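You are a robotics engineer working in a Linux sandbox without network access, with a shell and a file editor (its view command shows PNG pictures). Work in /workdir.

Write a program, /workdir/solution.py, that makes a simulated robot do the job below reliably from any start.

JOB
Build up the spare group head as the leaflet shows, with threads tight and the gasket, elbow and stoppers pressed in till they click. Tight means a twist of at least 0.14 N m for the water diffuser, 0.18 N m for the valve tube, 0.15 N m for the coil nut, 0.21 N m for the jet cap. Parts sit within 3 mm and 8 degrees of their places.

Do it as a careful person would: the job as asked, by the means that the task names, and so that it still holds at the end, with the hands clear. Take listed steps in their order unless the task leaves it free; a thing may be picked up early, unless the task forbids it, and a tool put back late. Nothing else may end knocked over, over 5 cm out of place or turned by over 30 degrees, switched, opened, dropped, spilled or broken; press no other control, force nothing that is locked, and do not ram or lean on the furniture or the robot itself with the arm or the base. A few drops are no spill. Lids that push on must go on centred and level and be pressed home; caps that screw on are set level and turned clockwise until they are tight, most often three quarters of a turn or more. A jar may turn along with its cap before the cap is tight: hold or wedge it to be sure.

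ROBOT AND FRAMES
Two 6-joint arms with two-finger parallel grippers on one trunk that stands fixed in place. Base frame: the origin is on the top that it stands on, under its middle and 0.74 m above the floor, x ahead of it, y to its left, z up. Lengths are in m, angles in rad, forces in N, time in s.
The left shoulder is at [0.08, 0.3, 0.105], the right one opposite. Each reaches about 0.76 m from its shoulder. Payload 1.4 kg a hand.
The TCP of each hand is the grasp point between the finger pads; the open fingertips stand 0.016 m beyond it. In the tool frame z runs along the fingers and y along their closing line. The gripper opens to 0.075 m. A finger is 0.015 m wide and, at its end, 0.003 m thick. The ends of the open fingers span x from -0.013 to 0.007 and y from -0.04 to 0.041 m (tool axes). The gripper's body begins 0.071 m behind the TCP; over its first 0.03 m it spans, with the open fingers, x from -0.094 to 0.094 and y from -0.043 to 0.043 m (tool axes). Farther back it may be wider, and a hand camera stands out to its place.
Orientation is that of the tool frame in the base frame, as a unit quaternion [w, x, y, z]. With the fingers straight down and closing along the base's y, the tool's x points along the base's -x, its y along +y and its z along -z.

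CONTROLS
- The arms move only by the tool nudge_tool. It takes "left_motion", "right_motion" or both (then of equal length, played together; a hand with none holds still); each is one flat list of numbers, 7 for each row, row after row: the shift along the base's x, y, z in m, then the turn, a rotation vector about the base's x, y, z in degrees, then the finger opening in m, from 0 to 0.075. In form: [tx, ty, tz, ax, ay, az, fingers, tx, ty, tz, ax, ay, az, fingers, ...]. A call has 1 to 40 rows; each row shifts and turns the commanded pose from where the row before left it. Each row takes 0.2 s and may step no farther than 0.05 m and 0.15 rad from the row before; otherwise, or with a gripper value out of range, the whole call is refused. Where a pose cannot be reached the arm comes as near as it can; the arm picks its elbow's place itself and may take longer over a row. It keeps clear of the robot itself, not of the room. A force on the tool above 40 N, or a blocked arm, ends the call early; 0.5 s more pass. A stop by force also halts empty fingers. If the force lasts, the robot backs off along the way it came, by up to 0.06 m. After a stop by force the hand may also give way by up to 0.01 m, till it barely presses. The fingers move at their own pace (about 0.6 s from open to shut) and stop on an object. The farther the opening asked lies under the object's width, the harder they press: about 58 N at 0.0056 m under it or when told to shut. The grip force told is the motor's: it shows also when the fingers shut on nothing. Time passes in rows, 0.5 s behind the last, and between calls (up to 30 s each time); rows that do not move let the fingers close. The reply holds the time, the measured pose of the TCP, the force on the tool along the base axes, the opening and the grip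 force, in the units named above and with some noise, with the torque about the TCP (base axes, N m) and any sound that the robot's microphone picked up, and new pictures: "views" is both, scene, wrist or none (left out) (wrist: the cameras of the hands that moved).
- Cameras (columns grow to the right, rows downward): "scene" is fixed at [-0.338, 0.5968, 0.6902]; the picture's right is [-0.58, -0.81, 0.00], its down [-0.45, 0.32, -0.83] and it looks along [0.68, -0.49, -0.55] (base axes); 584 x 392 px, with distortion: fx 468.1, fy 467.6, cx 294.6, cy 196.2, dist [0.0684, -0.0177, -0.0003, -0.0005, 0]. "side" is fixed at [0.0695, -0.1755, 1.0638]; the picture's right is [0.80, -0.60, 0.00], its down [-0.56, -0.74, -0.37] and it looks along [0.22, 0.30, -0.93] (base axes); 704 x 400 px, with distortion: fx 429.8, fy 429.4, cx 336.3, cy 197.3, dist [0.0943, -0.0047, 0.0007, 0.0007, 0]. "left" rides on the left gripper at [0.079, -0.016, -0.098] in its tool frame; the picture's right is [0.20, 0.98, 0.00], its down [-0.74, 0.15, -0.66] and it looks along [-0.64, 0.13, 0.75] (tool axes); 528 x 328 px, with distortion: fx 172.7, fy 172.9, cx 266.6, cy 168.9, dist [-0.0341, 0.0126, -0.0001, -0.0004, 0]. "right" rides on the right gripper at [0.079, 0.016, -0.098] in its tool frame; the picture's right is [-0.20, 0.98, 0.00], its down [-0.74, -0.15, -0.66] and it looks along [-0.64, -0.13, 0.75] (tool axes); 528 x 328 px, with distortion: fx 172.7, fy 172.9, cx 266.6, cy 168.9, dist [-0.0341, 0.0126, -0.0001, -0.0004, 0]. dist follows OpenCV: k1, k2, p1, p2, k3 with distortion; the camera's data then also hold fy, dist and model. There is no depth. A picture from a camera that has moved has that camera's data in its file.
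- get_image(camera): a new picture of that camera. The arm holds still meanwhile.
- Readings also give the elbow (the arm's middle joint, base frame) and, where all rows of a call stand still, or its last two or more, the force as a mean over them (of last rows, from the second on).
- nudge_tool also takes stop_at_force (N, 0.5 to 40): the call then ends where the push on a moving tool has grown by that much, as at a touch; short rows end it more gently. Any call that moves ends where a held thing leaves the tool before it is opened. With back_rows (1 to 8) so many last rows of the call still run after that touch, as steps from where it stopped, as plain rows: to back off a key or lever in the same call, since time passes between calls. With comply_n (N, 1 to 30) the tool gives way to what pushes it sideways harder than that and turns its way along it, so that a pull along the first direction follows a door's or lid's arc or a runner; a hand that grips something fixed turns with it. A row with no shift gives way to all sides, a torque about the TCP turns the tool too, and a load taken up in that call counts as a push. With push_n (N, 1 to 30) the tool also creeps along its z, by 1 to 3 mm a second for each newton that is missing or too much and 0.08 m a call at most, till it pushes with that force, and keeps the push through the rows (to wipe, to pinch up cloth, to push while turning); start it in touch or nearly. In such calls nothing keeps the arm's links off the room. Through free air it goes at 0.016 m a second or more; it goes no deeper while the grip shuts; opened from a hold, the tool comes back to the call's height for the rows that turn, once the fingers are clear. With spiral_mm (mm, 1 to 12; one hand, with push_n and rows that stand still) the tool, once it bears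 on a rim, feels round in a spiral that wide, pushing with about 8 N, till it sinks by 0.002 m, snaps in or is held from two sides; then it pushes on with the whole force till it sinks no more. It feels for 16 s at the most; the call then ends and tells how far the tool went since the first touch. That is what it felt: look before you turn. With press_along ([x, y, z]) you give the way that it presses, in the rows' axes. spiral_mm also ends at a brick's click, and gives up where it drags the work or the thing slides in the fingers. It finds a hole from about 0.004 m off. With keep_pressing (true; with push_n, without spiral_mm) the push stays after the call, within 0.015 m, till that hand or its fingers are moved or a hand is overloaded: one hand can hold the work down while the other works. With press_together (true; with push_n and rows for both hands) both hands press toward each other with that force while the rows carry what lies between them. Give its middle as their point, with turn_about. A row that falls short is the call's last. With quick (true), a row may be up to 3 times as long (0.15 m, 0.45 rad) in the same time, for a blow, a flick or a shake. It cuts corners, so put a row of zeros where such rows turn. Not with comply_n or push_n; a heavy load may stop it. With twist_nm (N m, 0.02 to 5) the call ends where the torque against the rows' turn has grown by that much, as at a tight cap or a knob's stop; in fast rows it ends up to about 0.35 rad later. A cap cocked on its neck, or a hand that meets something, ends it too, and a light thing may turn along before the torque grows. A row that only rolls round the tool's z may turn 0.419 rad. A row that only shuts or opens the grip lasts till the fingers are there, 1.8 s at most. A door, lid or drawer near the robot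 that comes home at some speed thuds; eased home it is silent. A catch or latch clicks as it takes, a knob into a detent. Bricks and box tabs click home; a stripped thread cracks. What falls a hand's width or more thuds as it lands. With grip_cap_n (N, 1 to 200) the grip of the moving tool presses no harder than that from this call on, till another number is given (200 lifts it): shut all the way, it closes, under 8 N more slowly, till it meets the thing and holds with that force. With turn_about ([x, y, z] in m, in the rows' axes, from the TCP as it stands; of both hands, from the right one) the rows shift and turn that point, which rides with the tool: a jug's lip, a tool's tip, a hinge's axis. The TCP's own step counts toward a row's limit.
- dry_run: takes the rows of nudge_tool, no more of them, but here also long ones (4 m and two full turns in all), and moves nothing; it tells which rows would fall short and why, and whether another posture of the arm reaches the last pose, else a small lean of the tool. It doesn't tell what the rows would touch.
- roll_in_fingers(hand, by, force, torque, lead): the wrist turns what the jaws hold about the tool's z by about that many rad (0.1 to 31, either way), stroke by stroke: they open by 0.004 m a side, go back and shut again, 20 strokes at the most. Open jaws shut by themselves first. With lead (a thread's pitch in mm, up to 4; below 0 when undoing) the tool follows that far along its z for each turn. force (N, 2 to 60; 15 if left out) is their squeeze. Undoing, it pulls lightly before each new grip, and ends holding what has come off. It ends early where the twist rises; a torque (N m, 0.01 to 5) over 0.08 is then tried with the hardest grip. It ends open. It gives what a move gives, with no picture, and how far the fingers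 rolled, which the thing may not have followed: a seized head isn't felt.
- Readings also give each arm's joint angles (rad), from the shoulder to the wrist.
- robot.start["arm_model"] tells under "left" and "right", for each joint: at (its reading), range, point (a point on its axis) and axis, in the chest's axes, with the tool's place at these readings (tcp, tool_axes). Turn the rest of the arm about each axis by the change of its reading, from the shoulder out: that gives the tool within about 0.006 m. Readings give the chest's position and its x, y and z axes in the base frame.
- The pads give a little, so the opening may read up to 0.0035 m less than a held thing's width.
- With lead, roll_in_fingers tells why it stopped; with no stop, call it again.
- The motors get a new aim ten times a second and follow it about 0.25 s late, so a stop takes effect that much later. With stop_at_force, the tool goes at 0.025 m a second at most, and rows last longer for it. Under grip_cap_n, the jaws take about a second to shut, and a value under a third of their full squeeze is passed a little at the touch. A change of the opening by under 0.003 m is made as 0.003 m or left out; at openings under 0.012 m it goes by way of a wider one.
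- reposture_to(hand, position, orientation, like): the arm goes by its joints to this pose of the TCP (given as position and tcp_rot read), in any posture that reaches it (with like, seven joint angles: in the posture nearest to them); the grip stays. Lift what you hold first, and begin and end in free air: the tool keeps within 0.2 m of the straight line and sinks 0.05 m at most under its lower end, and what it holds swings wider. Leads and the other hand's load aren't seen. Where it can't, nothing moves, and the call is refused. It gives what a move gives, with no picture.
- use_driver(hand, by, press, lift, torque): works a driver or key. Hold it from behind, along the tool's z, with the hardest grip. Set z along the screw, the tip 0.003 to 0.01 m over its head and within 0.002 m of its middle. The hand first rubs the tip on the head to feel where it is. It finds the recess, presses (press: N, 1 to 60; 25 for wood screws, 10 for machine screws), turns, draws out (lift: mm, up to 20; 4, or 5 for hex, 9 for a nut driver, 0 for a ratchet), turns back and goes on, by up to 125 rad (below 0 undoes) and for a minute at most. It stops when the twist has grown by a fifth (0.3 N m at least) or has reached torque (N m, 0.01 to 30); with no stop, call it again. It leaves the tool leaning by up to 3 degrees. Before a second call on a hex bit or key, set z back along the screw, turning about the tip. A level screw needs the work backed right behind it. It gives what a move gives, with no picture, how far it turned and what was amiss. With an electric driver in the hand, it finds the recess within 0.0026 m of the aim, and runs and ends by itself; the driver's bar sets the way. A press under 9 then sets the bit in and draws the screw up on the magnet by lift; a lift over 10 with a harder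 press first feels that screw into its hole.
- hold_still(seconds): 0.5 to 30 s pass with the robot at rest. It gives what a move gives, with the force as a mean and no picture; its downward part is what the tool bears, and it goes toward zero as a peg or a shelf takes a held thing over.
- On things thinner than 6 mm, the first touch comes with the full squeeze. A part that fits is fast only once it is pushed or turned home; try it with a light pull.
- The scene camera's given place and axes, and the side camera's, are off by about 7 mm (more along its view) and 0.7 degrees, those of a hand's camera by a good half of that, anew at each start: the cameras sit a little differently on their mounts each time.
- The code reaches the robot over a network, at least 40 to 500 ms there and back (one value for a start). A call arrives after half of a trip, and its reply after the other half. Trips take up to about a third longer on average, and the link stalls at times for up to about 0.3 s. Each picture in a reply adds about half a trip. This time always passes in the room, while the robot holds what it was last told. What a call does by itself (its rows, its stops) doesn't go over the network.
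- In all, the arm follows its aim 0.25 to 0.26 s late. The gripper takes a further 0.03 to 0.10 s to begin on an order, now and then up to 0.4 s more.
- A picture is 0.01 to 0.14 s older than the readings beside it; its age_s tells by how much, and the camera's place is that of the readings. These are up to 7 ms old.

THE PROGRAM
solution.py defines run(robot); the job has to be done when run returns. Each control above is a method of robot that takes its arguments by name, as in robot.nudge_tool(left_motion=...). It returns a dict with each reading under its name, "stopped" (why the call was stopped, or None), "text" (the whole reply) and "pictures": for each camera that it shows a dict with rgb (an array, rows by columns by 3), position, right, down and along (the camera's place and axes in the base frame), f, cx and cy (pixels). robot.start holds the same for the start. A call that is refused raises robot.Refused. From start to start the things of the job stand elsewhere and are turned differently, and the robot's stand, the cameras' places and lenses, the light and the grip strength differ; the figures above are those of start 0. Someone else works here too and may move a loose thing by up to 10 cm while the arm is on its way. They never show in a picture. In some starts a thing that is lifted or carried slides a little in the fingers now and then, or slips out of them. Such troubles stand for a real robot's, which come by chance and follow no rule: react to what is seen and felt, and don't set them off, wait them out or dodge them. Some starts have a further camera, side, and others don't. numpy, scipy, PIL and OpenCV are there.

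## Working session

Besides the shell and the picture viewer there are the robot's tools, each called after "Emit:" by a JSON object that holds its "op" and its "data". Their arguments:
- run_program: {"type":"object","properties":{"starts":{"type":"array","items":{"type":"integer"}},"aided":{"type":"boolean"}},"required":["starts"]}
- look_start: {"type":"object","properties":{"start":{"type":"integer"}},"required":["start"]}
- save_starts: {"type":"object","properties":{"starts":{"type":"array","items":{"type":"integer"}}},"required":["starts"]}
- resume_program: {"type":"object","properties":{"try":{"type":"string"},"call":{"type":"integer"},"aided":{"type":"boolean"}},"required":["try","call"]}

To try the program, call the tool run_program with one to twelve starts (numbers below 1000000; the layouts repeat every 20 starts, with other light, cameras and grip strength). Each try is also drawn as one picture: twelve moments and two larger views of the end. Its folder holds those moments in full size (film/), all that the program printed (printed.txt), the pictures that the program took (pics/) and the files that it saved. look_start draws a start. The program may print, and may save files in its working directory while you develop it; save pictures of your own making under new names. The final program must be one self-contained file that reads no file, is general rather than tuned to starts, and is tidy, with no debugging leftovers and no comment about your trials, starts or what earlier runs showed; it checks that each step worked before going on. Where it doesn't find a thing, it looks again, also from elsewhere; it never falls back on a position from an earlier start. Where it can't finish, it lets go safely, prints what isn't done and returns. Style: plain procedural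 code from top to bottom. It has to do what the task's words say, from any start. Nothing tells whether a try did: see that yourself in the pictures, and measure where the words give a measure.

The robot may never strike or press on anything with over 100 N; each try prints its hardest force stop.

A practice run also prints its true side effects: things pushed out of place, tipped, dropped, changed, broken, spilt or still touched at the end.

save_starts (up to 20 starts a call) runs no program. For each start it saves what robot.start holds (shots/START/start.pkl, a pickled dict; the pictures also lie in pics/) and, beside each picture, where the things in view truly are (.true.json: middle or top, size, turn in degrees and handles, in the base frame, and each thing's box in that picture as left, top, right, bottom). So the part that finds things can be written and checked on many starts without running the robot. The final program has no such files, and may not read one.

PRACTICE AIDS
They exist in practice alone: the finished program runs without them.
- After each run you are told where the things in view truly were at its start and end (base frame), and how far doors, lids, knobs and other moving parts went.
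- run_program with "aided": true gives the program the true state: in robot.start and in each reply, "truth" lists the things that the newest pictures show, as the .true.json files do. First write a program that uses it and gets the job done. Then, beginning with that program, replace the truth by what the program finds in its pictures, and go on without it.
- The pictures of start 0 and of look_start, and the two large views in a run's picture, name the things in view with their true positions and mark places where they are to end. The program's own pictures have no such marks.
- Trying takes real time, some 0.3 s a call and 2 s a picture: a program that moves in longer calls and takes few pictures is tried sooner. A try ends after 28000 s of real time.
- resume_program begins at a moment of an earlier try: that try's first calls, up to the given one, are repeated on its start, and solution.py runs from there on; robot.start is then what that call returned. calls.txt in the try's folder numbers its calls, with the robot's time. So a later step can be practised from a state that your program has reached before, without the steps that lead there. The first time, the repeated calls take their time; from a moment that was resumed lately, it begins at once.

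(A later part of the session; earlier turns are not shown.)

```bash
cd /workdir; cat dev/t30.py; grep -n "inspect\|insp \|DONE \(copper\|valve seal\|coil washer\)" runs/038_start*/notes.txt | grep -B2 "DONE" | cut -c1-190 | grep -v "^--"
```

```text
# zoomed raw pictures: t30.py 034_start2 hand n1 n2 ...
import sys; sys.path.insert(0,'/workdir/dev')
from tools import *
L={n:r for n,_,kw,r in load('/workdir/runs/'+sys.argv[1]+'/log.pkl')};h=sys.argv[2];ims=[]
ns=[n for n in L if int(sys.argv[3])<=n<=int(sys.argv[4]) and h in L[n]['pictures']];print(ns)
for n in ns:
    im=L[n]['pictures'][h]['rgb'][::-1,::-1,::-1];im=(255*(im/255)**.7).astype('u1')
    cx,cy=(264-(1 if h=='left' else -1)*0),int(os.environ.get('CY',150));r=int(os.environ.get('R',45))
    c=cv2.resize(im[cy-r:cy+r,cx-r:cx+r],(400,400),interpolation=cv2.INTER_CUBIC);cv2.putText(c,str(n),(2,14),0,.5,(0,255,255),1);ims.append(c)
sheet(ims,'/tmp/z.png',min(4,len(ims)))
runs/038_start0/notes.txt:180:  insp 2 m0.44 n0 err [1.2 2.1 2.3] yaw 88 tilt 0.0/0
runs/038_start0/notes.txt:181:  inspect [0.   0.43 0.38 0.42 0.44 0.4  0.36 0.3  0.25 0.2  0.18 0.17 0.15 0.12] <63.6 0.5 z48-50 y92 t0>
runs/038_start0/notes.txt:182:DONE copper ring <63.6 0.5 z48-50 y92 t0>
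runs/038_start0/notes.txt:243:  insp 0 m0.54 n0 err [ 2.7  1.7 -0.2] yaw 88 tilt 0.0/1
runs/038_start0/notes.txt:244:  inspect [0.46 0.51 0.54 0.53 0.52 0.52 0.43 0.35 0.27 0.23 0.23 0.21 0.18] <8.2 -0.3 z49-52 y2 t1>
runs/038_start0/notes.txt:245:DONE valve seal <8.2 -0.3 z49-52 y2 t1>
runs/038_start0/notes.txt:375:  insp 2 m0.56 n0 err [2.1 1.2 2. ] yaw 97 tilt 0.0/0
runs/038_start0/notes.txt:376:  inspect [0.   0.51 0.51 0.55 0.56 0.52 0.44 0.33 0.25 0.19 0.16 0.12 0.11 0.09] <7.3 -0.0 z97-99 y133 t0>
runs/038_start0/notes.txt:377:DONE coil washer <7.3 -0.0 z97-99 y133 t0>
runs/038_start3/notes.txt:175:  insp -1 m0.33 n0 err [-8.8  0.1 -0.7] yaw 90 tilt 0.0/0
runs/038_start3/notes.txt:176:  inspect [0.   0.33 0.32 0.32 0.31 0.3  0.3  0.28 0.26 0.24 0.22 0.17 0.14 0.13] <63.9 -0.3 z48-50 y120 t0>
runs/038_start3/notes.txt:177:DONE copper ring <63.9 -0.3 z48-50 y120 t0>
runs/038_start3/notes.txt:242:  insp 0 m0.47 n0 err [-7.7  0.3 -0.2] yaw 90 tilt 0.0/1
runs/038_start3/notes.txt:243:  inspect [0.42 0.45 0.47 0.44 0.44 0.44 0.38 0.34 0.29 0.21 0.2  0.21 0.22] <8.2 0.4 z48-51 y50 t1>
runs/038_start3/notes.txt:244:DONE valve seal <8.2 0.4 z48-51 y50 t1>
runs/038_start3/notes.txt:368:  insp 1 m0.57 n0 err [-8.1  0.   1. ] yaw 90 tilt 0.0/0
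runs/038_start3/notes.txt:369:  inspect [0.   0.46 0.53 0.57 0.55 0.53 0.49 0.4  0.28 0.19 0.13 0.07 0.06 0.05] <7.3 0.1 z97-99 y130 t0>
runs/038_start3/notes.txt:370:DONE coil washer <7.3 0.1 z97-99 y130 t0>
runs/038_start4/notes.txt:227:  insp 6 m0.38 n0 err [ 11.6 -10.2   1.3] yaw 90 tilt 0.0/21
runs/038_start4/notes.txt:228:  inspect [0.   0.32 0.29 0.28 0.34 0.37 0.37 0.38 0.38 0.36 0.35 0.31 0.25 0.2 ] <63.2 2.7 z45-62 y-32 t21>
runs/038_start4/notes.txt:229:DONE copper ring <63.2 2.7 z45-62 y-32 t21>
runs/038_start4/notes.txt:301:  insp 4 m0.62 n0 err [ 8.9 -5.8  2.8] yaw 90 tilt 0.0/2
runs/038_start4/notes.txt:302:  inspect [0.31 0.41 0.53 0.56 0.55 0.61 0.62 0.57 0.54 0.49 0.4  0.33 0.32] <8.2 -0.3 z50-53 y178 t2>
runs/038_start4/notes.txt:303:DONE valve seal <8.2 -0.3 z50-53 y178 t2>
runs/038_start4/notes.txt:428:  insp 2 m0.62 n0 err [ 9.5 -6.8  2. ] yaw 82 tilt 0.0/0
runs/038_start4/notes.txt:429:  inspect [0.   0.53 0.55 0.59 0.62 0.61 0.5  0.45 0.36 0.27 0.2  0.14 0.12 0.1 ] <8.5 0.7 z97-99 y-84 t0>
runs/038_start4/notes.txt:430:DONE coil washer <8.5 0.7 z97-99 y-84 t0>
runs/038_start7/notes.txt:179:  insp 3 m0.33 n0 err [ 1.7 -0.8  3.3] yaw 90 tilt 0.0/0
runs/038_start7/notes.txt:180:  inspect [0.   0.29 0.28 0.31 0.33 0.33 0.31 0.29 0.28 0.25 0.2  0.15 0.14 0.13] <63.7 1.0 z48-50 y30 t0>
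runs/038_start7/notes.txt:181:DONE copper ring <63.7 1.0 z48-50 y30 t0>
runs/038_start7/notes.txt:251:  insp 2 m0.60 n0 err [ 2.  -0.6  0.8] yaw 90 tilt 0.0/1
runs/038_start7/notes.txt:252:  inspect [0.48 0.5  0.52 0.58 0.6  0.55 0.58 0.52 0.42 0.31 0.27 0.27 0.26] <7.6 -0.0 z49-52 y-30 t1>
runs/038_start7/notes.txt:253:DONE valve seal <7.6 -0.0 z49-52 y-30 t1>
runs/038_start7/notes.txt:376:  insp 1 m0.60 n0 err [ 3.2 -0.5  1. ] yaw 82 tilt 0.0/0
runs/038_start7/notes.txt:377:  inspect [0.   0.49 0.56 0.6  0.56 0.56 0.51 0.4  0.26 0.15 0.09 0.07 0.07 0.07] <8.0 -0.9 z97-99 y58 t0>
runs/038_start7/notes.txt:378:DONE coil washer <8.0 -0.9 z97-99 y58 t0>
runs/038_start8/notes.txt:193:  insp 0 m0.26 n0 err [1.2 1.2 0.3] yaw 90 tilt 0.0/0
runs/038_start8/notes.txt:194:  inspect [0.   0.25 0.26 0.2  0.17 0.14 0.13 0.12 0.13 0.12 0.1  0.07 0.08 0.06] <64.1 -0.0 z48-50 y1 t0>
runs/038_start8/notes.txt:195:DONE copper ring <64.1 -0.0 z48-50 y1 t0>
runs/038_start8/notes.txt:258:  insp 5 m0.65 n0 err [-0.4  2.   2.8] yaw 90 tilt 0.0/1
runs/038_start8/notes.txt:259:  inspect [0.4  0.49 0.56 0.6  0.6  0.64 0.62 0.65 0.57 0.47 0.36 0.29 0.29] <8.9 0.6 z50-53 y-79 t1>
runs/038_start8/notes.txt:260:DONE valve seal <8.9 0.6 z50-53 y-79 t1>
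runs/038_start8/notes.txt:406:  insp 1 m0.60 n0 err [0.6 1.3 1. ] yaw 88 tilt 0.0/0
runs/038_start8/notes.txt:407:  inspect [0.   0.51 0.54 0.6  0.6  0.58 0.49 0.37 0.26 0.19 0.15 0.11 0.1  0.11] <8.5 -0.4 z97-99 y12 t0>
runs/038_start8/notes.txt:408:DONE coil washer <8.5 -0.4 z97-99 y12 t0>
runs/038_start9/notes.txt:185:  insp 0 m0.29 n0 err [ 3.1 -7.   0.3] yaw 90 tilt 0.0/0
runs/038_start9/notes.txt:186:  inspect [0.   0.29 0.29 0.27 0.24 0.21 0.23 0.19 0.17 0.12 0.13 0.12 0.12 0.09] <63.6 0.2 z48-50 y-82 t0>
runs/038_start9/notes.txt:187:DONE copper ring <63.6 0.2 z48-50 y-82 t0>
runs/038_start9/notes.txt:246:  insp 1 m0.57 n0 err [ 1.9 -5.4 -0.2] yaw 91 tilt 0.0/1
runs/038_start9/notes.txt:247:  inspect [0.45 0.47 0.53 0.57 0.53 0.54 0.48 0.41 0.31 0.25 0.26 0.29 0.27] <7.6 -0.1 z50-53 y177 t1>
runs/038_start9/notes.txt:248:DONE valve seal <7.6 -0.1 z50-53 y177 t1>
```

View /workdir/runs/041_start0/dbg_505_copper_ring.png

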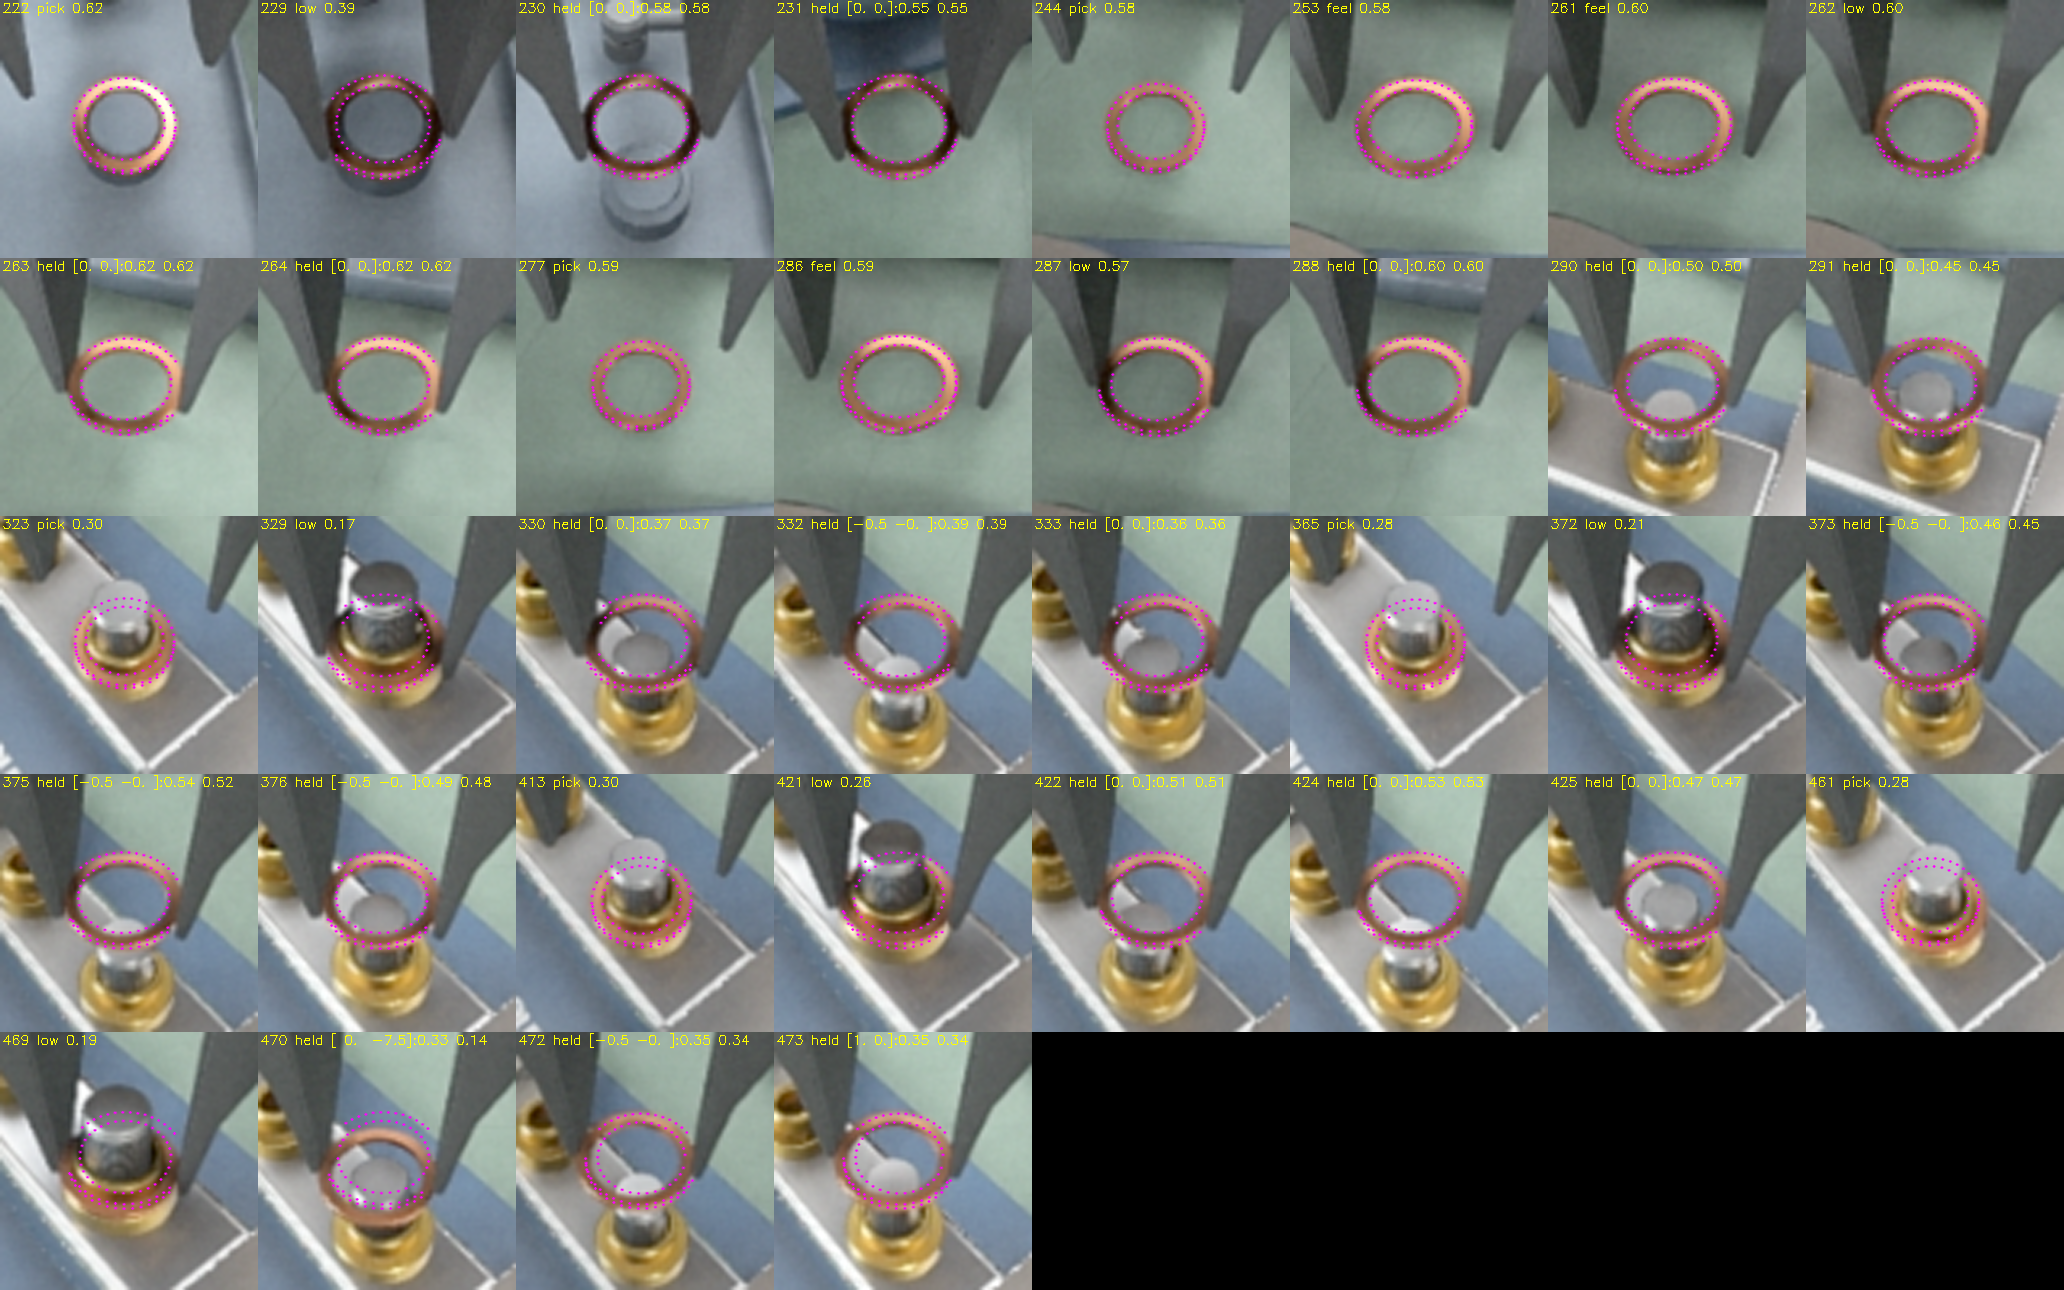

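```bash
cd /workdir/runs; for s in 4 7 8; do awk '/^STEP (copper ring|valve seal|coil washer)/{p=1} /^DONE/{if(p)print;p=0} p' 038_start$s/notes.txt | grep "STEP\|  over\|  low [0-9]\|held up\|push\|TROUBLE\|open" | sed 's/\[ */[/g; s/  */ /g' | awk '{ if ($1=="low") {match($0,/\[[^]]*\]/); a=substr($0,RSTART,RLENGTH); match($0,/lag [-0-9.]*/); b=substr($0,RSTART+4,RLENGTH-4); n=split(a,q," "); gsub(/\]/,"",q[3]); match($0,/<.*>/); c=substr($0,RSTART,RLENGTH); split(c,cc," "); printf "%s/%s ", q[3], b} else print "\n" $0}' | cut -c1-260 | grep -v "^$"; done
```

```text
STEP copper ring 201 clock 395.1 13:32:24
 over 216 <61.4 0.1 z73-75 y-82 t0>
28.6/3.4 28.2/5.5 
 held up 218 [0.8 1.3 25.2] lag 5.5 <63.6 0.5 z74-76 y-82 t0>
20.4/0.2 18.7/1.0 19.3/4.1 
 held up 222 [0.1 1.5 16.3] lag 4.1 <64.6 0.2 z65-68 y-82 t2>
14.8/2.2 12.5/2.3 9.7/2.0 9.2/4.1 
 held up 227 [0.1 2.4 6.2] lag 4.1 <64.1 2.4 z54-58 y-82 t2>
8./5.4 
 held up 229 [0.1 1.1 5. ] lag 5.4 <64.6 0.2 z53-58 y-82 t4>
 held up 230 [2.2 3.4 5.5] lag 5.9 <67.0 1.6 z53-58 y-83 t4>
 held up 231 [1.5 3. 4.5] lag 4.9 <66.1 1.9 z50-60 y-82 t11>
6.3/6.2 
 held up 233 [0.4 2. 3.3] lag 6.2 <64.8 1.2 z46-61 y-82 t18>
TROUBLE 234 the copper ring has tipped in the fingers <64.8 1.2 z46-61 y-82 t18>
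15.4/2.3 11.3/2.2 8.3/3.2 7.9/6.8 
 open 245 <-168.1 -118.2 z0-2 y-77 t0>
14.1/0.0 10.9/0.9 8.2/2.1 8./5.9 7.8/9.6 
 over 264 <62.2 3.0 z76-79 y-34 t1>
27.1/1.8 25.4/2.7 24.1/3.9 20.7/3.1 20.2/5.1 
 held up 269 [-1.1 -0.2 17.2] lag 5.1 <61.5 4.2 z69-72 y-35 t1>
14.1/1.4 12.4/2.2 10.8/3.1 8.5/3.2 5.7/3.1 5.8/5.6 
 held up 276 [0.9 0.7 2.8] lag 5.6 <63.5 3.6 z54-57 y-35 t2>
 open 279 <63.2 2.7 z45-62 y-32 t21>
STEP valve seal 388 clock 764.9 13:44:29
 over 402 <8.2 -0.3 z59-62 y178 t1>
13.4/2.1 12.3/3.5 10.5/4.2 
 held up 405 [-0.1 -0.3 7.5] lag 4.2 <8.5 0.7 z56-59 y178 t1>
9.8/6.0 
 held up 407 [0.3 -1.5 6.8] lag 6.0 <8.2 -0.3 z55-58 y178 t1>
 held up 408 [0.2 -1.4 5.6] lag 4.8 <8.2 -0.3 z54-57 y178 t0>
 held up 409 [0.1 -1.4 5.1] lag 4.3 <8.2 -0.3 z53-57 y178 t1>
 push 410 [0.1 -0.4 4.7] [0.8 -1.1 4.5] <8.2 -0.3 z53-57 y178 t1>
 push 411 [0.3 -0.3 4.5] [0.7 -1.1 7.1] <8.2 -0.3 z53-57 y178 t1>
 push 412 [0. -0.4 4.4] [0.3 0. 9.3] <8.2 -0.3 z53-57 y178 t1>
 push 413 [0.7 0.5 3.9] [0.1 -0.6 12.3] <8.2 -0.3 z53-56 y178 t1>
 push 414 [0.4 0.1 0.9] [-0.3 0.3 13.6] <8.2 -0.3 z50-53 y178 t2>
 open 417 <8.2 -0.3 z50-53 y178 t2>
STEP coil washer 544 clock 1037.5 13:54:33
 over 560 <6.6 1.2 z124-126 y-91 t1>
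23.8/0.4 21./-0.0 19.4/0.8 17.5/1.4 14.7/1.1 13./2.0 11.6/3.1 11.3/5.1 
 held up 568 [0.4 -1.1 8.3] lag 5.1 <7.6 1.0 z108-111 y-84 t3>
5.4/1.9 2.4/1.4 2.5/3.7 2.5/6.1 
 held up 573 [1.2 -0.8 -0.5] lag 6.1 <8.5 0.7 z99-103 y-84 t3>
 open 576 <8.5 0.7 z97-99 y-84 t0>
STEP copper ring 195 clock 340.6 13:32:05
 over 207 <63.7 1.0 z72-75 y30 t1>
26.2/1.0 23.6/1.0 21.6/1.5 19.5/1.8 16.5/1.3 13.6/0.9 12.5/2.4 8.2/0.5 6.4/1.2 5.7/3.0 5.7/5.5 
 held up 218 [-0.1 0.2 2.7] lag 5.5 <63.7 1.0 z50-53 y30 t1>
 open 221 <63.7 1.0 z48-50 y30 t0>
STEP valve seal 313 clock 531.0 13:38:06
 over 332 <5.8 -0.8 z56-59 y-30 t1>
11./-0.2 10.7/2.0 10.6/4.4 
 held up 335 [-0.6 1.1 7.6] lag 4.4 <5.8 -0.8 z56-59 y-30 t0>
8.7/5.0 
 held up 337 [0.1 -0.1 5.7] lag 5.0 <7.6 -0.0 z54-57 y-30 t0>
 held up 338 [-0.4 -0.9 4.9] lag 4.2 <7.6 -0.0 z53-57 y-30 t0>
6.7/5.5 
 held up 340 [-0.4 -0.9 3.7] lag 5.5 <7.6 -0.0 z52-56 y-30 t0>
 push 341 [-0.3 -0.2 3.4] [0.1 -1.4 7.4] <7.6 -0.0 z52-56 y-30 t0>
 push 342 [-0.5 -0.4 2.6] [0.5 -0.2 7.9] <7.6 -0.0 z51-55 y-30 t1>
 push 343 [0.2 0.3 -0. ] [-1.6 0.1 9.2] <7.6 -0.0 z49-52 y-30 t1>
 open 346 <7.6 -0.0 z49-52 y-30 t1>
STEP coil washer 466 clock 769.2 13:48:47
 over 483 <8.0 -0.9 z125-127 y58 t1>
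24./0.5 22./1.1 16.8/-1.7 14.7/-1.2 12.6/-0.9 10.7/-0.3 7.9/-0.6 7.2/1.2 4.9/1.4 3.6/2.6 2./3.6 1.9/5.4 
 held up 495 [0.7 -0.4 -1.1] lag 5.4 <8.0 -0.9 z101-103 y58 t1>
 open 498 <8.0 -0.9 z97-99 y58 t0>
STEP copper ring 214 clock 455.2 13:34:40
 over 232 <65.8 1.4 z75-78 y0 t1>
28.1/2.9 25./2.3 19.6/-0.6 17.1/-0.6 15.2/0.0 14.6/1.9 11.7/1.5 12./4.3 
 held up 240 [-0.1 0.6 9. ] lag 4.3 <64.5 0.9 z56-59 y0 t1>
9.7/4.5 
 held up 242 [0.3 2.3 6.7] lag 4.5 <63.0 2.6 z52-59 y1 t8>
7.9/5.2 
 held up 244 [-1. 0.9 4.9] lag 5.2 <64.1 -0.0 z49-59 y1 t11>
5.3/5.1 
 held up 246 [-0.4 -0.1 2.3] lag 5.1 <64.1 -0.0 z47-54 y1 t7>
 open 249 <64.1 -0.0 z48-50 y1 t0>
STEP valve seal 335 clock 698.2 13:42:59
 over 354 <8.5 -0.4 z59-62 y-79 t1>
13.5/2.3 11.1/2.4 10.6/4.4 
 held up 357 [0.3 -0.6 7.6] lag 4.4 <8.9 0.6 z56-59 y-79 t1>
9.3/5.6 
 held up 359 [-0.4 -0.8 6.3] lag 5.6 <8.5 -0.4 z55-58 y-79 t1>
 held up 360 [0.1 -0.6 5.2] lag 4.5 <8.5 -0.4 z53-57 y-79 t1>
7.2/6.0 
 held up 362 [-0. -0.7 4.2] lag 6.0 <8.5 -0.4 z52-56 y-79 t1>
 push 363 [-0.2 -0.2 3.8] [0.5 0.3 5.6] <8.5 -0.4 z52-56 y-79 t1>
 push 364 [0.3 0.8 3.3] [-0.8 0.9 7. ] <8.5 -0.4 z52-56 y-79 t1>
 push 365 [0.2 0.5 3.1] [0.3 0. 10.3] <8.5 -0.4 z52-56 y-79 t1>
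 push 366 [0.1 -0.3 0.5] [-0.5 0.5 10.7] <8.9 0.6 z50-53 y-79 t1>
 open 369 <8.9 0.6 z50-53 y-79 t1>
STEP coil washer 533 clock 1061.7 13:55:50
 over 548 <8.1 -1.3 z125-127 y11 t0>
26.1/2.6 23.1/2.1 20.9/2.4 17.4/1.4 13.8/0.3 13.3/2.3 9.8/1.3 6.3/0.3 4.5/1.0 3.5/2.5 3.6/5.1 
 held up 559 [-0.1 -0.4 0.6] lag 5.1 <8.1 -1.3 z102-104 y12 t1>
 open 562 <8.5 -0.4 z97-99 y12 t0>
```

```bash
cd /workdir; cat dev/t35.py; for s in 0 3 4 7 8 9; do echo == $s; awk '/^STEP valve tube/{p=1} /^STEP drain/{p=0} p' runs/038_start$s/notes.txt | grep "tighten\|DONE\|TROUBLE" | sed 's/  */ /g' | cut -c1-230;  awk '/^STEP coil nut/{p=1} /^STEP drain/{p=0} p' runs/038_start$s/notes.txt | grep "stroke" | tail -n 3 | sed 's/  */ /g' | cut -c1-200; done
```

```text
from tools import *
import re
run='/workdir/runs/'+sys.argv[1];txt=open(run+'/notes.txt').read()
g=lambda n:int(re.search(r'STEP %s (\d+)'%n,txt)[1])
last=None
for n,nm,kw,r in load(run+'/log.pkl'):
    if g('solenoid coil')-18<=n<=g('solenoid coil') or g('drain elbow')-19<=n<=g('drain elbow')+1 or n in(g('coil washer'),g('coil nut')):
        h='left' if 'left_motion' in kw else 'right';m=np.reshape(kw[h+'_motion'],(-1,7))
        y=lambda x:' '.join('%d'%t['yaw'] for t in truth(x,r)) or '-'
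        q=Rotation.from_quat(np.roll(r[h+'_tcp_rot'],-1)).as_matrix()
        print(n,'%.1f'%r['clock'],h[0],'cmd %.0f'%m[:,5].sum(),'hand %.1f'%yaw_of(q),'Mz',r[h+'_wrist_torque'][2],'F',r[h+'_wrist_force'],'w %.1f'%(1000*r[h+'_width']),'tube',y('valve tube'),'coil',y('solenoid coil'),'washer',y('coil washer'),'nut',y('coil nut'),'seal',y('valve seal'))
== 0
 tighten [0. 0.09 0.07 0.05 0.17 0.17 0.26 0.25 0.31 0.33 0.4 0.41 0.49 0.51] <8.2 -0.3 z51-120 y23 t0> 
DONE valve tube <8.2 -0.3 z51-120 y23 t0>
DONE solenoid coil <8.1 -4.4 z61-97 y4 t0>
DONE coil washer <7.3 -0.0 z97-99 y133 t0>
 tighten [0. 0.11 0.11 0.15 0.17 0.21 0.28 0.29 0.29 0.3 0.35 0.34] <8.2 -0.3 z98-108 y69 t0> <8.1 -4.4 z61-97 y-5 t0><8.2 -0.3 z51-120 y15 t0>
DONE coil nut <8.2 -0.3 z98-108 y69 t0>
 stroke 583 left 1591 230 [-0.3 -1.1 19.2] 22.0 [0.13, 0.2, 0.06] <8.2 -0.3 z100-109 y69 t0> <8.1 -4.4 z61-97 y4 t0>
 stroke 590 left 1818 230 [-0.2 -0.7 20.3] 22.0 [0.04, 0.13, 0.03] <8.2 -0.3 z99-108 y-156 t0> <8.1 -4.4 z61-97 y4 t0>
 stroke 595 left 2046 230 [-0.6 -1.3 18.2] 22.0 [-0.03, 0.06, -0.04] <8.2 -0.3 z98-108 y86 t0> <8.1 -4.4 z61-97 y2 t0>
== 3
 tighten [0. 0.08 0.17 0.26 0.32 0.31 0.29 0.22 0.17 0.19 0.28 0.34 0.35 0.38 0.44] <8.2 0.4 z51-120 y47 t0> 
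DONE valve tube <8.2 0.4 z51-120 y47 t0>
DONE solenoid coil <7.8 -4.9 z61-97 y3 t0>
DONE coil washer <7.3 0.1 z97-99 y130 t0>
 tighten [0. 0.09 0.2 0.16 0.21 0.18 0.23 0.25 0.35 0.35] <8.2 0.4 z98-108 y121 t0> <7.8 -4.9 z61-97 y-7 t0><8.2 0.4 z51-120 y38 t0>
DONE coil nut <8.2 0.4 z98-108 y121 t0>
 stroke 594 right 1566 225 [ 0.6 -0.8 17.2] 23.5 [-0.26, 0.17, -0.05] <8.2 0.4 z100-110 y156 t0> <8.7 -4.6 z61-97 y4 t0>
 stroke 599 right 1790 225 [-0.7 0.7 17.5] 23.5 [-0.18, 0.12, 0.02] <8.2 0.4 z99-109 y-67 t0> <8.7 -4.6 z61-97 y4 t0>
 stroke 604 right 2013 225 [ 0.8 -0.5 18. ] 22.1 [-0.01, -0.04, -0.04] <8.2 0.4 z98-108 y134 t0> <7.8 -4.9 z61-97 y-1 t0>
== 4
 tighten [0. 0.11 0.29 0.34 0.37 0.33 0.28 0.25 0.18 0.16 0.05] <8.2 -0.3 z51-120 y-151 t0> 
DONE valve tube <8.2 -0.3 z51-120 y-151 t0>
DONE solenoid coil <8.8 -5.6 z61-97 y3 t0>
DONE coil washer <8.5 0.7 z97-99 y-84 t0>
 tighten [0. 0.06 0.12 0.18 0.17 0.23 0.19 0.2 0.26 0.26 0.29 0.37 0.36] <8.2 -0.3 z98-108 y-103 t0> <7.8 -5.4 z61-97 y-10 t0><8.2 -0.3 z51-120 y-163 t0>
DONE coil nut <8.2 -0.3 z98-108 y-104 t0>
 stroke 641 left 1589 230 [-0.6 -1.4 17.8] 22.1 [0.02, 0.07, 0.02] <8.2 -0.3 z100-109 y-103 t0> <9.1 -4.7 z61-97 y2 t0>
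 stroke 646 left 1816 230 [-0.4 -1. 18.3] 22.1 [-0.13, -0.06, 0.03] <8.2 -0.3 z99-108 y31 t0> <9.1 -4.7 z61-97 y2 t0>
 stroke 651 left 2044 230 [-1. 0.5 18.8] 22.1 [-0.04, 0.16, 0.01] <8.2 -0.3 z98-108 y-85 t0> <8.1 -4.4 z61-97 y-2 t0>
== 7
 tighten [0. 0.14 0.3 0.31 0.37 0.44 0.47 0.57] <7.6 -0.0 z51-120 y-29 t0> 
DONE valve tube <7.6 -0.0 z51-120 y-29 t0>
DONE solenoid coil <7.7 -5.4 z61-97 y4 t0>
DONE coil washer <8.0 -0.9 z97-99 y58 t0>
 tighten [0. 0.02 0.14 0.13 0.15 0.18 0.19 0.21 0.21 0.33 0.26 0.33 0.35] <7.6 -0.0 z98-108 y39 t0> <6.8 -5.8 z61-97 y-6 t0><7.6 -0.0 z51-120 y-38 t0>
DONE coil nut <7.6 -0.0 z98-108 y38 t0>
 stroke 566 left 1591 230 [ 0.8 -0.8 19.6] 22.1 [-0.08, 0.01, 0.04] <7.6 -0.0 z100-109 y54 t0> <8.1 -6.3 z61-97 y4 t0>
 stroke 571 left 1818 230 [ 0.2 -0.5 18.9] 22.1 [-0.38, -0.09, 0.05] <7.6 -0.0 z99-109 y-171 t0> <8.1 -6.3 z61-97 y4 t0>
 stroke 575 left 2045 230 [-0.3 1.6 18.3] 22.1 [0.0, -0.03, -0.03] <7.6 -0.0 z98-108 y58 t0> <6.8 -5.8 z61-97 y2 t0>
== 8
TROUBLE 414 stopped in row 6 (left hand): the held thing left the tool; the commanded pose is now the measured one <-191.4 50.8 z6-76 y-24 t1>
 tighten [0. 0.09 0.25 0.27 0.33 0.32 0.27 0.24 0.1 0.2 0.29 0.35 0.39 0.63 0.47] <8.5 -0.4 z51-120 y-54 t0> 
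DONE valve tube <8.5 -0.4 z51-120 y-54 t0>
DONE solenoid coil <9.7 -5.2 z61-97 y3 t0>
DONE coil washer <8.5 -0.4 z97-99 y12 t0>
 tighten [0. 0.05 0.12 0.16 0.14 0.18 0.21 0.24 0.24 0.32 0.32 0.3 0.33 0.42] <8.5 -0.4 z98-108 y-4 t0> <8.4 -5.7 z61-97 y-8 t0><8.5 -0.4 z51-120 y-63 t0>
DONE coil nut <8.5 -0.4 z98-108 y-4 t0>
 stroke 629 left 1592 230 [ 1. 1.3 18.1] 22.4 [0.0, -0.01, 0.04] <8.5 -0.4 z100-109 y-5 t0> <9.7 -5.2 z61-97 y3 t0>
 stroke 635 left 1820 230 [-0.1 -0.2 17.5] 22.1 [-0.31, -0.32, 0.0] <8.5 -0.4 z99-108 y127 t0> <9.7 -5.2 z61-97 y3 t0>
 stroke 640 left 2047 230 [-0.9 0.5 17.7] 22.1 [-0.17, 0.01, -0.04] <8.5 -0.4 z98-108 y16 t0> <8.8 -4.8 z61-97 y1 t0>
== 9
 tighten [ 0. -0.06 0.08 0.06 0.11 0.13 0.13] <7.6 -0.1 z53-122 y-59 t0> 
 tighten [0. 0.12 0.28 0.32 0.39 0.44 0.49 0.53] <7.6 -0.1 z51-120 y-153 t0> 
DONE valve tube <7.6 -0.1 z51-120 y-153 t0>
DONE solenoid coil <7.4 -5.5 z61-97 y2 t0>
TROUBLE 503 the coil washer has tipped in the fingers <7.6 -0.1 z100-102 y-83 t2>
TROUBLE 527 stopped in row 3 (left hand): the held thing left the tool; the commanded pose is now the measured one <17.3 102.8 z0-2 y-65 t0>
TROUBLE 533 neither arm can bring the coil washer to the head <17.3 102.8 z0-2 y-65 t0>
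TROUBLE 536 neither arm can bring the coil washer to the head <17.3 102.8 z0-2 y-65 t0>
TROUBLE 539 neither arm can bring the coil washer to the head <17.3 102.8 z0-2 y-65 t0>
TROUBLE 542 neither arm can bring the coil washer to the head <17.3 102.8 z0-2 y-65 t0>
TROUBLE 545 neither arm can bring the coil washer to the head <17.3 102.8 z0-2 y-65 t0>
TROUBLE 548 neither arm can bring the coil washer to the head <17.3 102.8 z0-2 y-65 t0>
```

```bash
cd /workdir/dev; python t35.py 038_start7 | sed 's/  */ /g' | cut -c1-170; python t35.py 038_start0 | sed 's/  */ /g' | cut -c1-170
```

```text
418 695.4 l cmd 228 hand 61.3 Mz -0.04 F [1.9, -2.0, 0.4] w 36.7 tube -67 coil -94 washer -90 nut -90 seal -143
419 696.1 l cmd 0 hand 61.5 Mz 0.03 F [0.0, -0.5, -0.3] w 36.7 tube -67 coil -94 washer -90 nut -90 seal -143
420 697.9 l cmd 0 hand 61.5 Mz 0.03 F [-0.4, 0.9, 0.4] w 25.9 tube -67 coil -94 washer -90 nut -90 seal -143
421 701.4 l cmd -228 hand -165.8 Mz 0.05 F [-1.1, 2.4, 0.6] w 25.9 tube 65 coil -94 washer -90 nut -90 seal -143
422 702.6 l cmd -0 hand -165.9 Mz 0.03 F [-0.4, -0.3, 0.1] w 36.7 tube 65 coil -94 washer -90 nut -90 seal -143
423 705.3 l cmd 228 hand 61.1 Mz -0.02 F [-0.5, 0.8, -0.9] w 36.7 tube 74 coil -94 washer -90 nut -90 seal -143
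424 706.1 l cmd 0 hand 61.6 Mz -0.02 F [-0.7, 1.5, -0.5] w 36.7 tube 74 coil -94 washer -90 nut -90 seal -143
425 707.8 l cmd 0 hand 61.8 Mz 0.0 F [0.1, -0.6, 0.0] w 25.2 tube 74 coil -94 washer -90 nut -90 seal -143
426 716.4 l cmd -192 hand -129.7 Mz 0.05 F [-0.7, -1.0, 1.8] w 25.2 tube -119 coil -94 washer -90 nut -90 seal -144
427 718.1 l cmd -36 hand -146.0 Mz -0.03 F [-0.3, 0.7, 0.2] w 25.2 tube -136 coil -94 washer -90 nut -90 seal -144
428 719.0 l cmd -2 hand -146.2 Mz 0.14 F [-1.5, 1.2, 0.1] w 25.2 tube -136 coil -94 washer -90 nut -90 seal -144
429 720.0 l cmd -2 hand -147.3 Mz 0.3 F [0.5, -1.9, 1.4] w 25.2 tube -137 coil -94 washer -90 nut -90 seal -144
430 720.9 l cmd -2 hand -148.9 Mz 0.31 F [-0.6, 0.7, 0.3] w 25.2 tube -138 coil -94 washer -90 nut -90 seal -144
431 721.9 l cmd -2 hand -150.2 Mz 0.37 F [-0.7, 0.7, -0.4] w 25.2 tube -140 coil -94 washer -90 nut -90 seal -144
432 722.8 l cmd -2 hand -152.1 Mz 0.44 F [-0.5, -0.4, 0.8] w 25.2 tube -141 coil -94 washer -90 nut -90 seal -144
433 723.8 l cmd -2 hand -153.8 Mz 0.47 F [-0.7, -0.6, -0.3] w 25.2 tube -141 coil -94 washer -90 nut -90 seal -144
434 724.7 l cmd -2 hand -155.2 Mz 0.57 F [-0.4, 1.4, 0.9] w 25.2 tube -142 coil -94 washer -90 nut -90 seal -145
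435 725.7 l cmd 5 hand -154.6 Mz 0.01 F [-1.0, 1.8, 0.5] w 25.2 tube -142 coil -94 washer -90 nut -90 seal -145
436 726.8 l cmd -0 hand -154.7 Mz -0.02 F [0.7, -0.4, 0.5] w 37.2 tube -142 coil -94 washer -90 nut -90 seal -145
466 769.2 l cmd 0 hand -12.8 Mz -0.04 F [-0.5, 0.8, -0.5] w 41.8 tube -142 coil -109 washer -90 nut -90 seal -145
499 811.8 r cmd -0 hand 53.0 Mz -0.05 F [0.1, -0.7, -1.1] w 29.3 tube -142 coil -109 washer -55 nut -90 seal -145
570 932.4 l cmd -0 hand 61.3 Mz 0.01 F [0.4, -1.1, 0.3] w 23.0 tube -142 coil -109 washer -55 nut -49 seal -145
571 936.3 l cmd -228 hand -165.4 Mz 0.05 F [-1.1, 1.8, 2.1] w 22.1 tube -142 coil -109 washer -55 nut 76 seal -145
572 937.9 l cmd -0 hand -165.9 Mz 0.03 F [-0.7, -0.4, 0.6] w 36.0 tube -142 coil -109 washer -55 nut 76 seal -145
573 940.7 l cmd 228 hand 61.6 Mz -0.01 F [1.7, -1.6, 0.3] w 36.0 tube -142 coil -109 washer -55 nut 82 seal -145
574 942.4 l cmd -0 hand 61.5 Mz -0.03 F [1.0, 0.7, -0.4] w 22.1 tube -142 coil -109 washer -55 nut 79 seal -145
575 950.4 l cmd -160 hand -72.3 Mz -0.03 F [0.1, -0.4, -0.1] w 22.1 tube -144 coil -111 washer -57 nut -55 seal -145
576 951.3 l cmd -2 hand -72.7 Mz 0.02 F [-1.3, 0.1, 0.3] w 22.1 tube -144 coil -111 washer -57 nut -56 seal -145
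577 952.3 l cmd -2 hand -74.4 Mz 0.14 F [-1.2, 0.3, -0.2] w 22.1 tube -145 coil -111 washer -58 nut -57 seal -145
578 953.2 l cmd -2 hand -76.2 Mz 0.13 F [-2.7, 0.2, -0.1] w 22.1 tube -145 coil -112 washer -59 nut -59 seal -145
579 954.2 l cmd -2 hand -78.1 Mz 0.15 F [-2.0, 0.6, 0.0] w 22.1 tube -146 coil -113 washer -60 nut -61 seal -145
580 955.1 l cmd -2 hand -80.1 Mz 0.18 F [-2.2, 1.2, 0.1] w 22.1 tube -147 coil -114 washer -61 nut -63 seal -145
581 956.1 l cmd -2 hand -81.7 Mz 0.19 F [0.1, -0.5, 0.3] w 22.1 tube -147 coil -115 washer -61 nut -64 seal -145
582 957.0 l cmd -2 hand -83.7 Mz 0.21 F [-2.6, 0.8, 0.0] w 22.1 tube -148 coil -115 washer -62 nut -66 seal -145
583 958.0 l cmd -2 hand -85.1 Mz 0.21 F [-1.4, 0.8, 0.1] w 22.1 tube -149 coil -116 washer -63 nut -67 seal -145
584 958.9 l cmd -2 hand -87.3 Mz 0.33 F [-0.2, -2.4, 1.1] w 22.3 tube -149 coil -117 washer -64 nut -69 seal -145
585 959.9 l cmd -2 hand -88.9 Mz 0.26 F [-0.5, 1.1, -0.6] w 22.1 tube -150 coil -117 washer -65 nut -71 seal -145
586 960.8 l cmd -2 hand -90.7 Mz 0.33 F [-0.5, -0.5, 0.7] w 22.3 tube -150 coil -118 washer -66 nut -73 seal -145
587 961.8 l cmd -2 hand -92.7 Mz 0.35 F [-1.4, 0.5, -0.1] w 22.3 tube -151 coil -119 washer -67 nut -74 seal -146
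588 962.8 l cmd 4 hand -92.6 Mz -0.02 F [2.0, -2.4, 1.1] w 22.3 tube -151 coil -119 washer -67 nut -75 seal -146
589 963.7 l cmd -0 hand -92.5 Mz 0.02 F [-0.2, -0.6, -0.4] w 36.2 tube -151 coil -119 washer -67 nut -75 seal -146
590 969.7 l cmd 144 hand 51.1 Mz 0.0 F [0.0, -0.2, -0.7] w 36.2 tube -151 coil -119 washer -67 nut -75 seal -146
435 723.7 l cmd 228 hand 67.4 Mz -0.01 F [1.3, -0.4, 0.5] w 37.4 tube 39 coil -90 washer -90 nut -90 seal -162
436 724.5 l cmd 0 hand 67.6 Mz -0.03 F [1.4, -0.6, 0.3] w 37.4 tube 39 coil -90 washer -90 nut -90 seal -162
437 726.3 l cmd 0 hand 67.6 Mz -0.06 F [1.2, -1.0, -0.1] w 25.8 tube 39 coil -90 washer -90 nut -90 seal -162
438 734.8 l cmd -192 hand -106.7 Mz -0.02 F [0.2, 0.4, 0.6] w 25.6 tube -132 coil -90 washer -90 nut -90 seal -163
439 735.8 l cmd -2 hand -107.2 Mz 0.09 F [0.3, 0.2, 0.0] w 25.6 tube -132 coil -90 washer -90 nut -90 seal -163
440 736.8 l cmd -2 hand -109.0 Mz 0.07 F [0.0, 0.0, 0.7] w 25.4 tube -132 coil -90 washer -90 nut -90 seal -163
441 737.8 l cmd -2 hand -111.2 Mz 0.05 F [0.1, 1.1, 0.0] w 25.3 tube -132 coil -90 washer -90 nut -90 seal -163
442 738.8 l cmd -2 hand -112.6 Mz 0.17 F [-0.1, 0.5, 0.2] w 25.3 tube -132 coil -90 washer -90 nut -90 seal -163
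443 739.8 l cmd -2 hand -114.3 Mz 0.17 F [-0.6, 0.0, 0.3] w 25.3 tube -133 coil -90 washer -90 nut -90 seal -163
444 740.7 l cmd -2 hand -116.1 Mz 0.26 F [-1.0, 0.1, 0.6] w 25.2 tube -134 coil -90 washer -90 nut -90 seal -163
445 741.7 l cmd -2 hand -117.7 Mz 0.25 F [-0.5, 1.5, 0.3] w 25.2 tube -135 coil -90 washer -90 nut -90 seal -163
446 742.7 l cmd -2 hand -119.5 Mz 0.31 F [0.1, -1.2, 0.9] w 25.2 tube -136 coil -90 washer -90 nut -90 seal -164
447 743.7 l cmd -2 hand -121.1 Mz 0.33 F [-0.9, -0.3, 0.4] w 25.3 tube -137 coil -90 washer -90 nut -90 seal -164
448 744.7 l cmd -2 hand -123.0 Mz 0.4 F [0.7, 0.0, 0.9] w 25.3 tube -138 coil -90 washer -90 nut -90 seal -164
449 745.7 l cmd -2 hand -124.3 Mz 0.41 F [-1.3, -0.5, -0.8] w 25.3 tube -139 coil -90 washer -90 nut -90 seal -164
450 746.7 l cmd -2 hand -126.0 Mz 0.49 F [-1.4, -0.5, 1.7] w 25.3 tube -140 coil -90 washer -90 nut -90 seal -164
451 747.7 l cmd -2 hand -127.7 Mz 0.51 F [-2.0, 0.3, -0.2] w 25.3 tube -141 coil -90 washer -90 nut -90 seal -164
452 748.7 l cmd 5 hand -127.3 Mz 0.12 F [0.7, 0.1, 0.7] w 25.3 tube -141 coil -90 washer -90 nut -90 seal -164
453 749.9 l cmd 0 hand -127.2 Mz -0.01 F [-0.7, -0.2, 0.5] w 37.3 tube -141 coil -90 washer -90 nut -90 seal -164
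485 793.3 l cmd -0 hand -67.9 Mz -0.02 F [0.0, -1.0, -0.3] w 41.5 tube -141 coil -160 washer -90 nut -90 seal -164
518 839.2 l cmd -0 hand -51.3 Mz 0.01 F [-1.7, 0.6, -1.3] w 29.3 tube -141 coil -160 washer -31 nut -90 seal -164
589 958.7 l cmd -0 hand 67.7 Mz -0.05 F [-0.1, -0.2, 1.1] w 22.1 tube -141 coil -160 washer -31 nut -94 seal -164
590 962.7 l cmd -228 hand -160.0 Mz 0.03 F [0.5, -0.6, 1.6] w 22.0 tube -141 coil -160 washer -31 nut 40 seal -164
591 963.9 l cmd 0 hand -160.2 Mz 0.01 F [0.0, 0.3, 0.6] w 36.0 tube -141 coil -160 washer -31 nut 40 seal -164
592 966.7 l cmd 228 hand 67.6 Mz -0.03 F [1.8, -0.5, -0.2] w 36.0 tube -141 coil -160 washer -31 nut 40 seal -164
593 967.5 l cmd 0 hand 67.7 Mz -0.05 F [0.4, -0.9, 0.7] w 36.0 tube -141 coil -160 washer -31 nut 40 seal -164
594 969.3 l cmd 0 hand 67.8 Mz 0.01 F [0.6, 0.5, 0.1] w 22.1 tube -141 coil -160 washer -31 nut 42 seal -164
595 976.9 l cmd -160 hand -52.9 Mz -0.04 F [0.8, -0.4, 1.1] w 22.0 tube -142 coil -162 washer -33 nut -78 seal -164
596 977.9 l cmd -2 hand -53.4 Mz 0.11 F [0.2, 0.0, 0.2] w 22.0 tube -143 coil -162 washer -34 nut -78 seal -164
597 978.8 l cmd -2 hand -55.0 Mz 0.11 F [0.3, -0.8, 1.3] w 22.0 tube -143 coil -162 washer -34 nut -79 seal -164
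598 979.8 l cmd -2 hand -57.1 Mz 0.15 F [-0.8, 0.0, 0.3] w 22.0 tube -144 coil -163 washer -35 nut -81 seal -164
599 980.8 l cmd -2 hand -58.9 Mz 0.17 F [-0.5, 0.4, -0.2] w 22.0 tube -144 coil -164 washer -36 nut -83 seal -164
600 981.8 l cmd -2 hand -60.6 Mz 0.21 F [-1.1, 0.9, 0.6] w 22.0 tube -145 coil -165 washer -37 nut -85 seal -164
601 982.8 l cmd -2 hand -62.2 Mz 0.28 F [0.3, 0.2, 2.2] w 22.0 tube -146 coil -165 washer -38 nut -87 seal -164
602 983.8 l cmd -2 hand -63.8 Mz 0.29 F [-1.4, -1.9, 0.0] w 22.0 tube -146 coil -166 washer -39 nut -88 seal -164
603 984.8 l cmd -2 hand -66.1 Mz 0.29 F [-1.5, -0.6, -1.1] w 22.1 tube -147 coil -167 washer -40 nut -90 seal -165
604 985.8 l cmd -2 hand -68.1 Mz 0.3 F [-0.2, 0.6, -0.5] w 22.1 tube -148 coil -168 washer -41 nut -92 seal -165
605 986.8 l cmd -2 hand -69.6 Mz 0.35 F [-0.4, 0.2, 0.3] w 22.1 tube -148 coil -169 washer -41 nut -93 seal -165
606 987.8 l cmd -2 hand -71.3 Mz 0.34 F [0.2, -1.0, 0.1] w 22.1 tube -149 coil -169 washer -42 nut -95 seal -165
607 988.9 l cmd 4 hand -71.2 Mz 0.02 F [-0.5, 3.1, -0.5] w 22.1 tube -149 coil -169 washer -42 nut -95 seal -165
608 990.1 l cmd 0 hand -71.0 Mz 0.01 F [0.1, -0.2, 0.0] w 36.1 tube -149 coil -169 washer -42 nut -95 seal -165
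609 993.8 l cmd 74 hand 2.8 Mz 0.01 F [-1.2, 2.9, -1.5] w 28.1 tube -149 coil -169 washer -42 nut -95 seal -165
```

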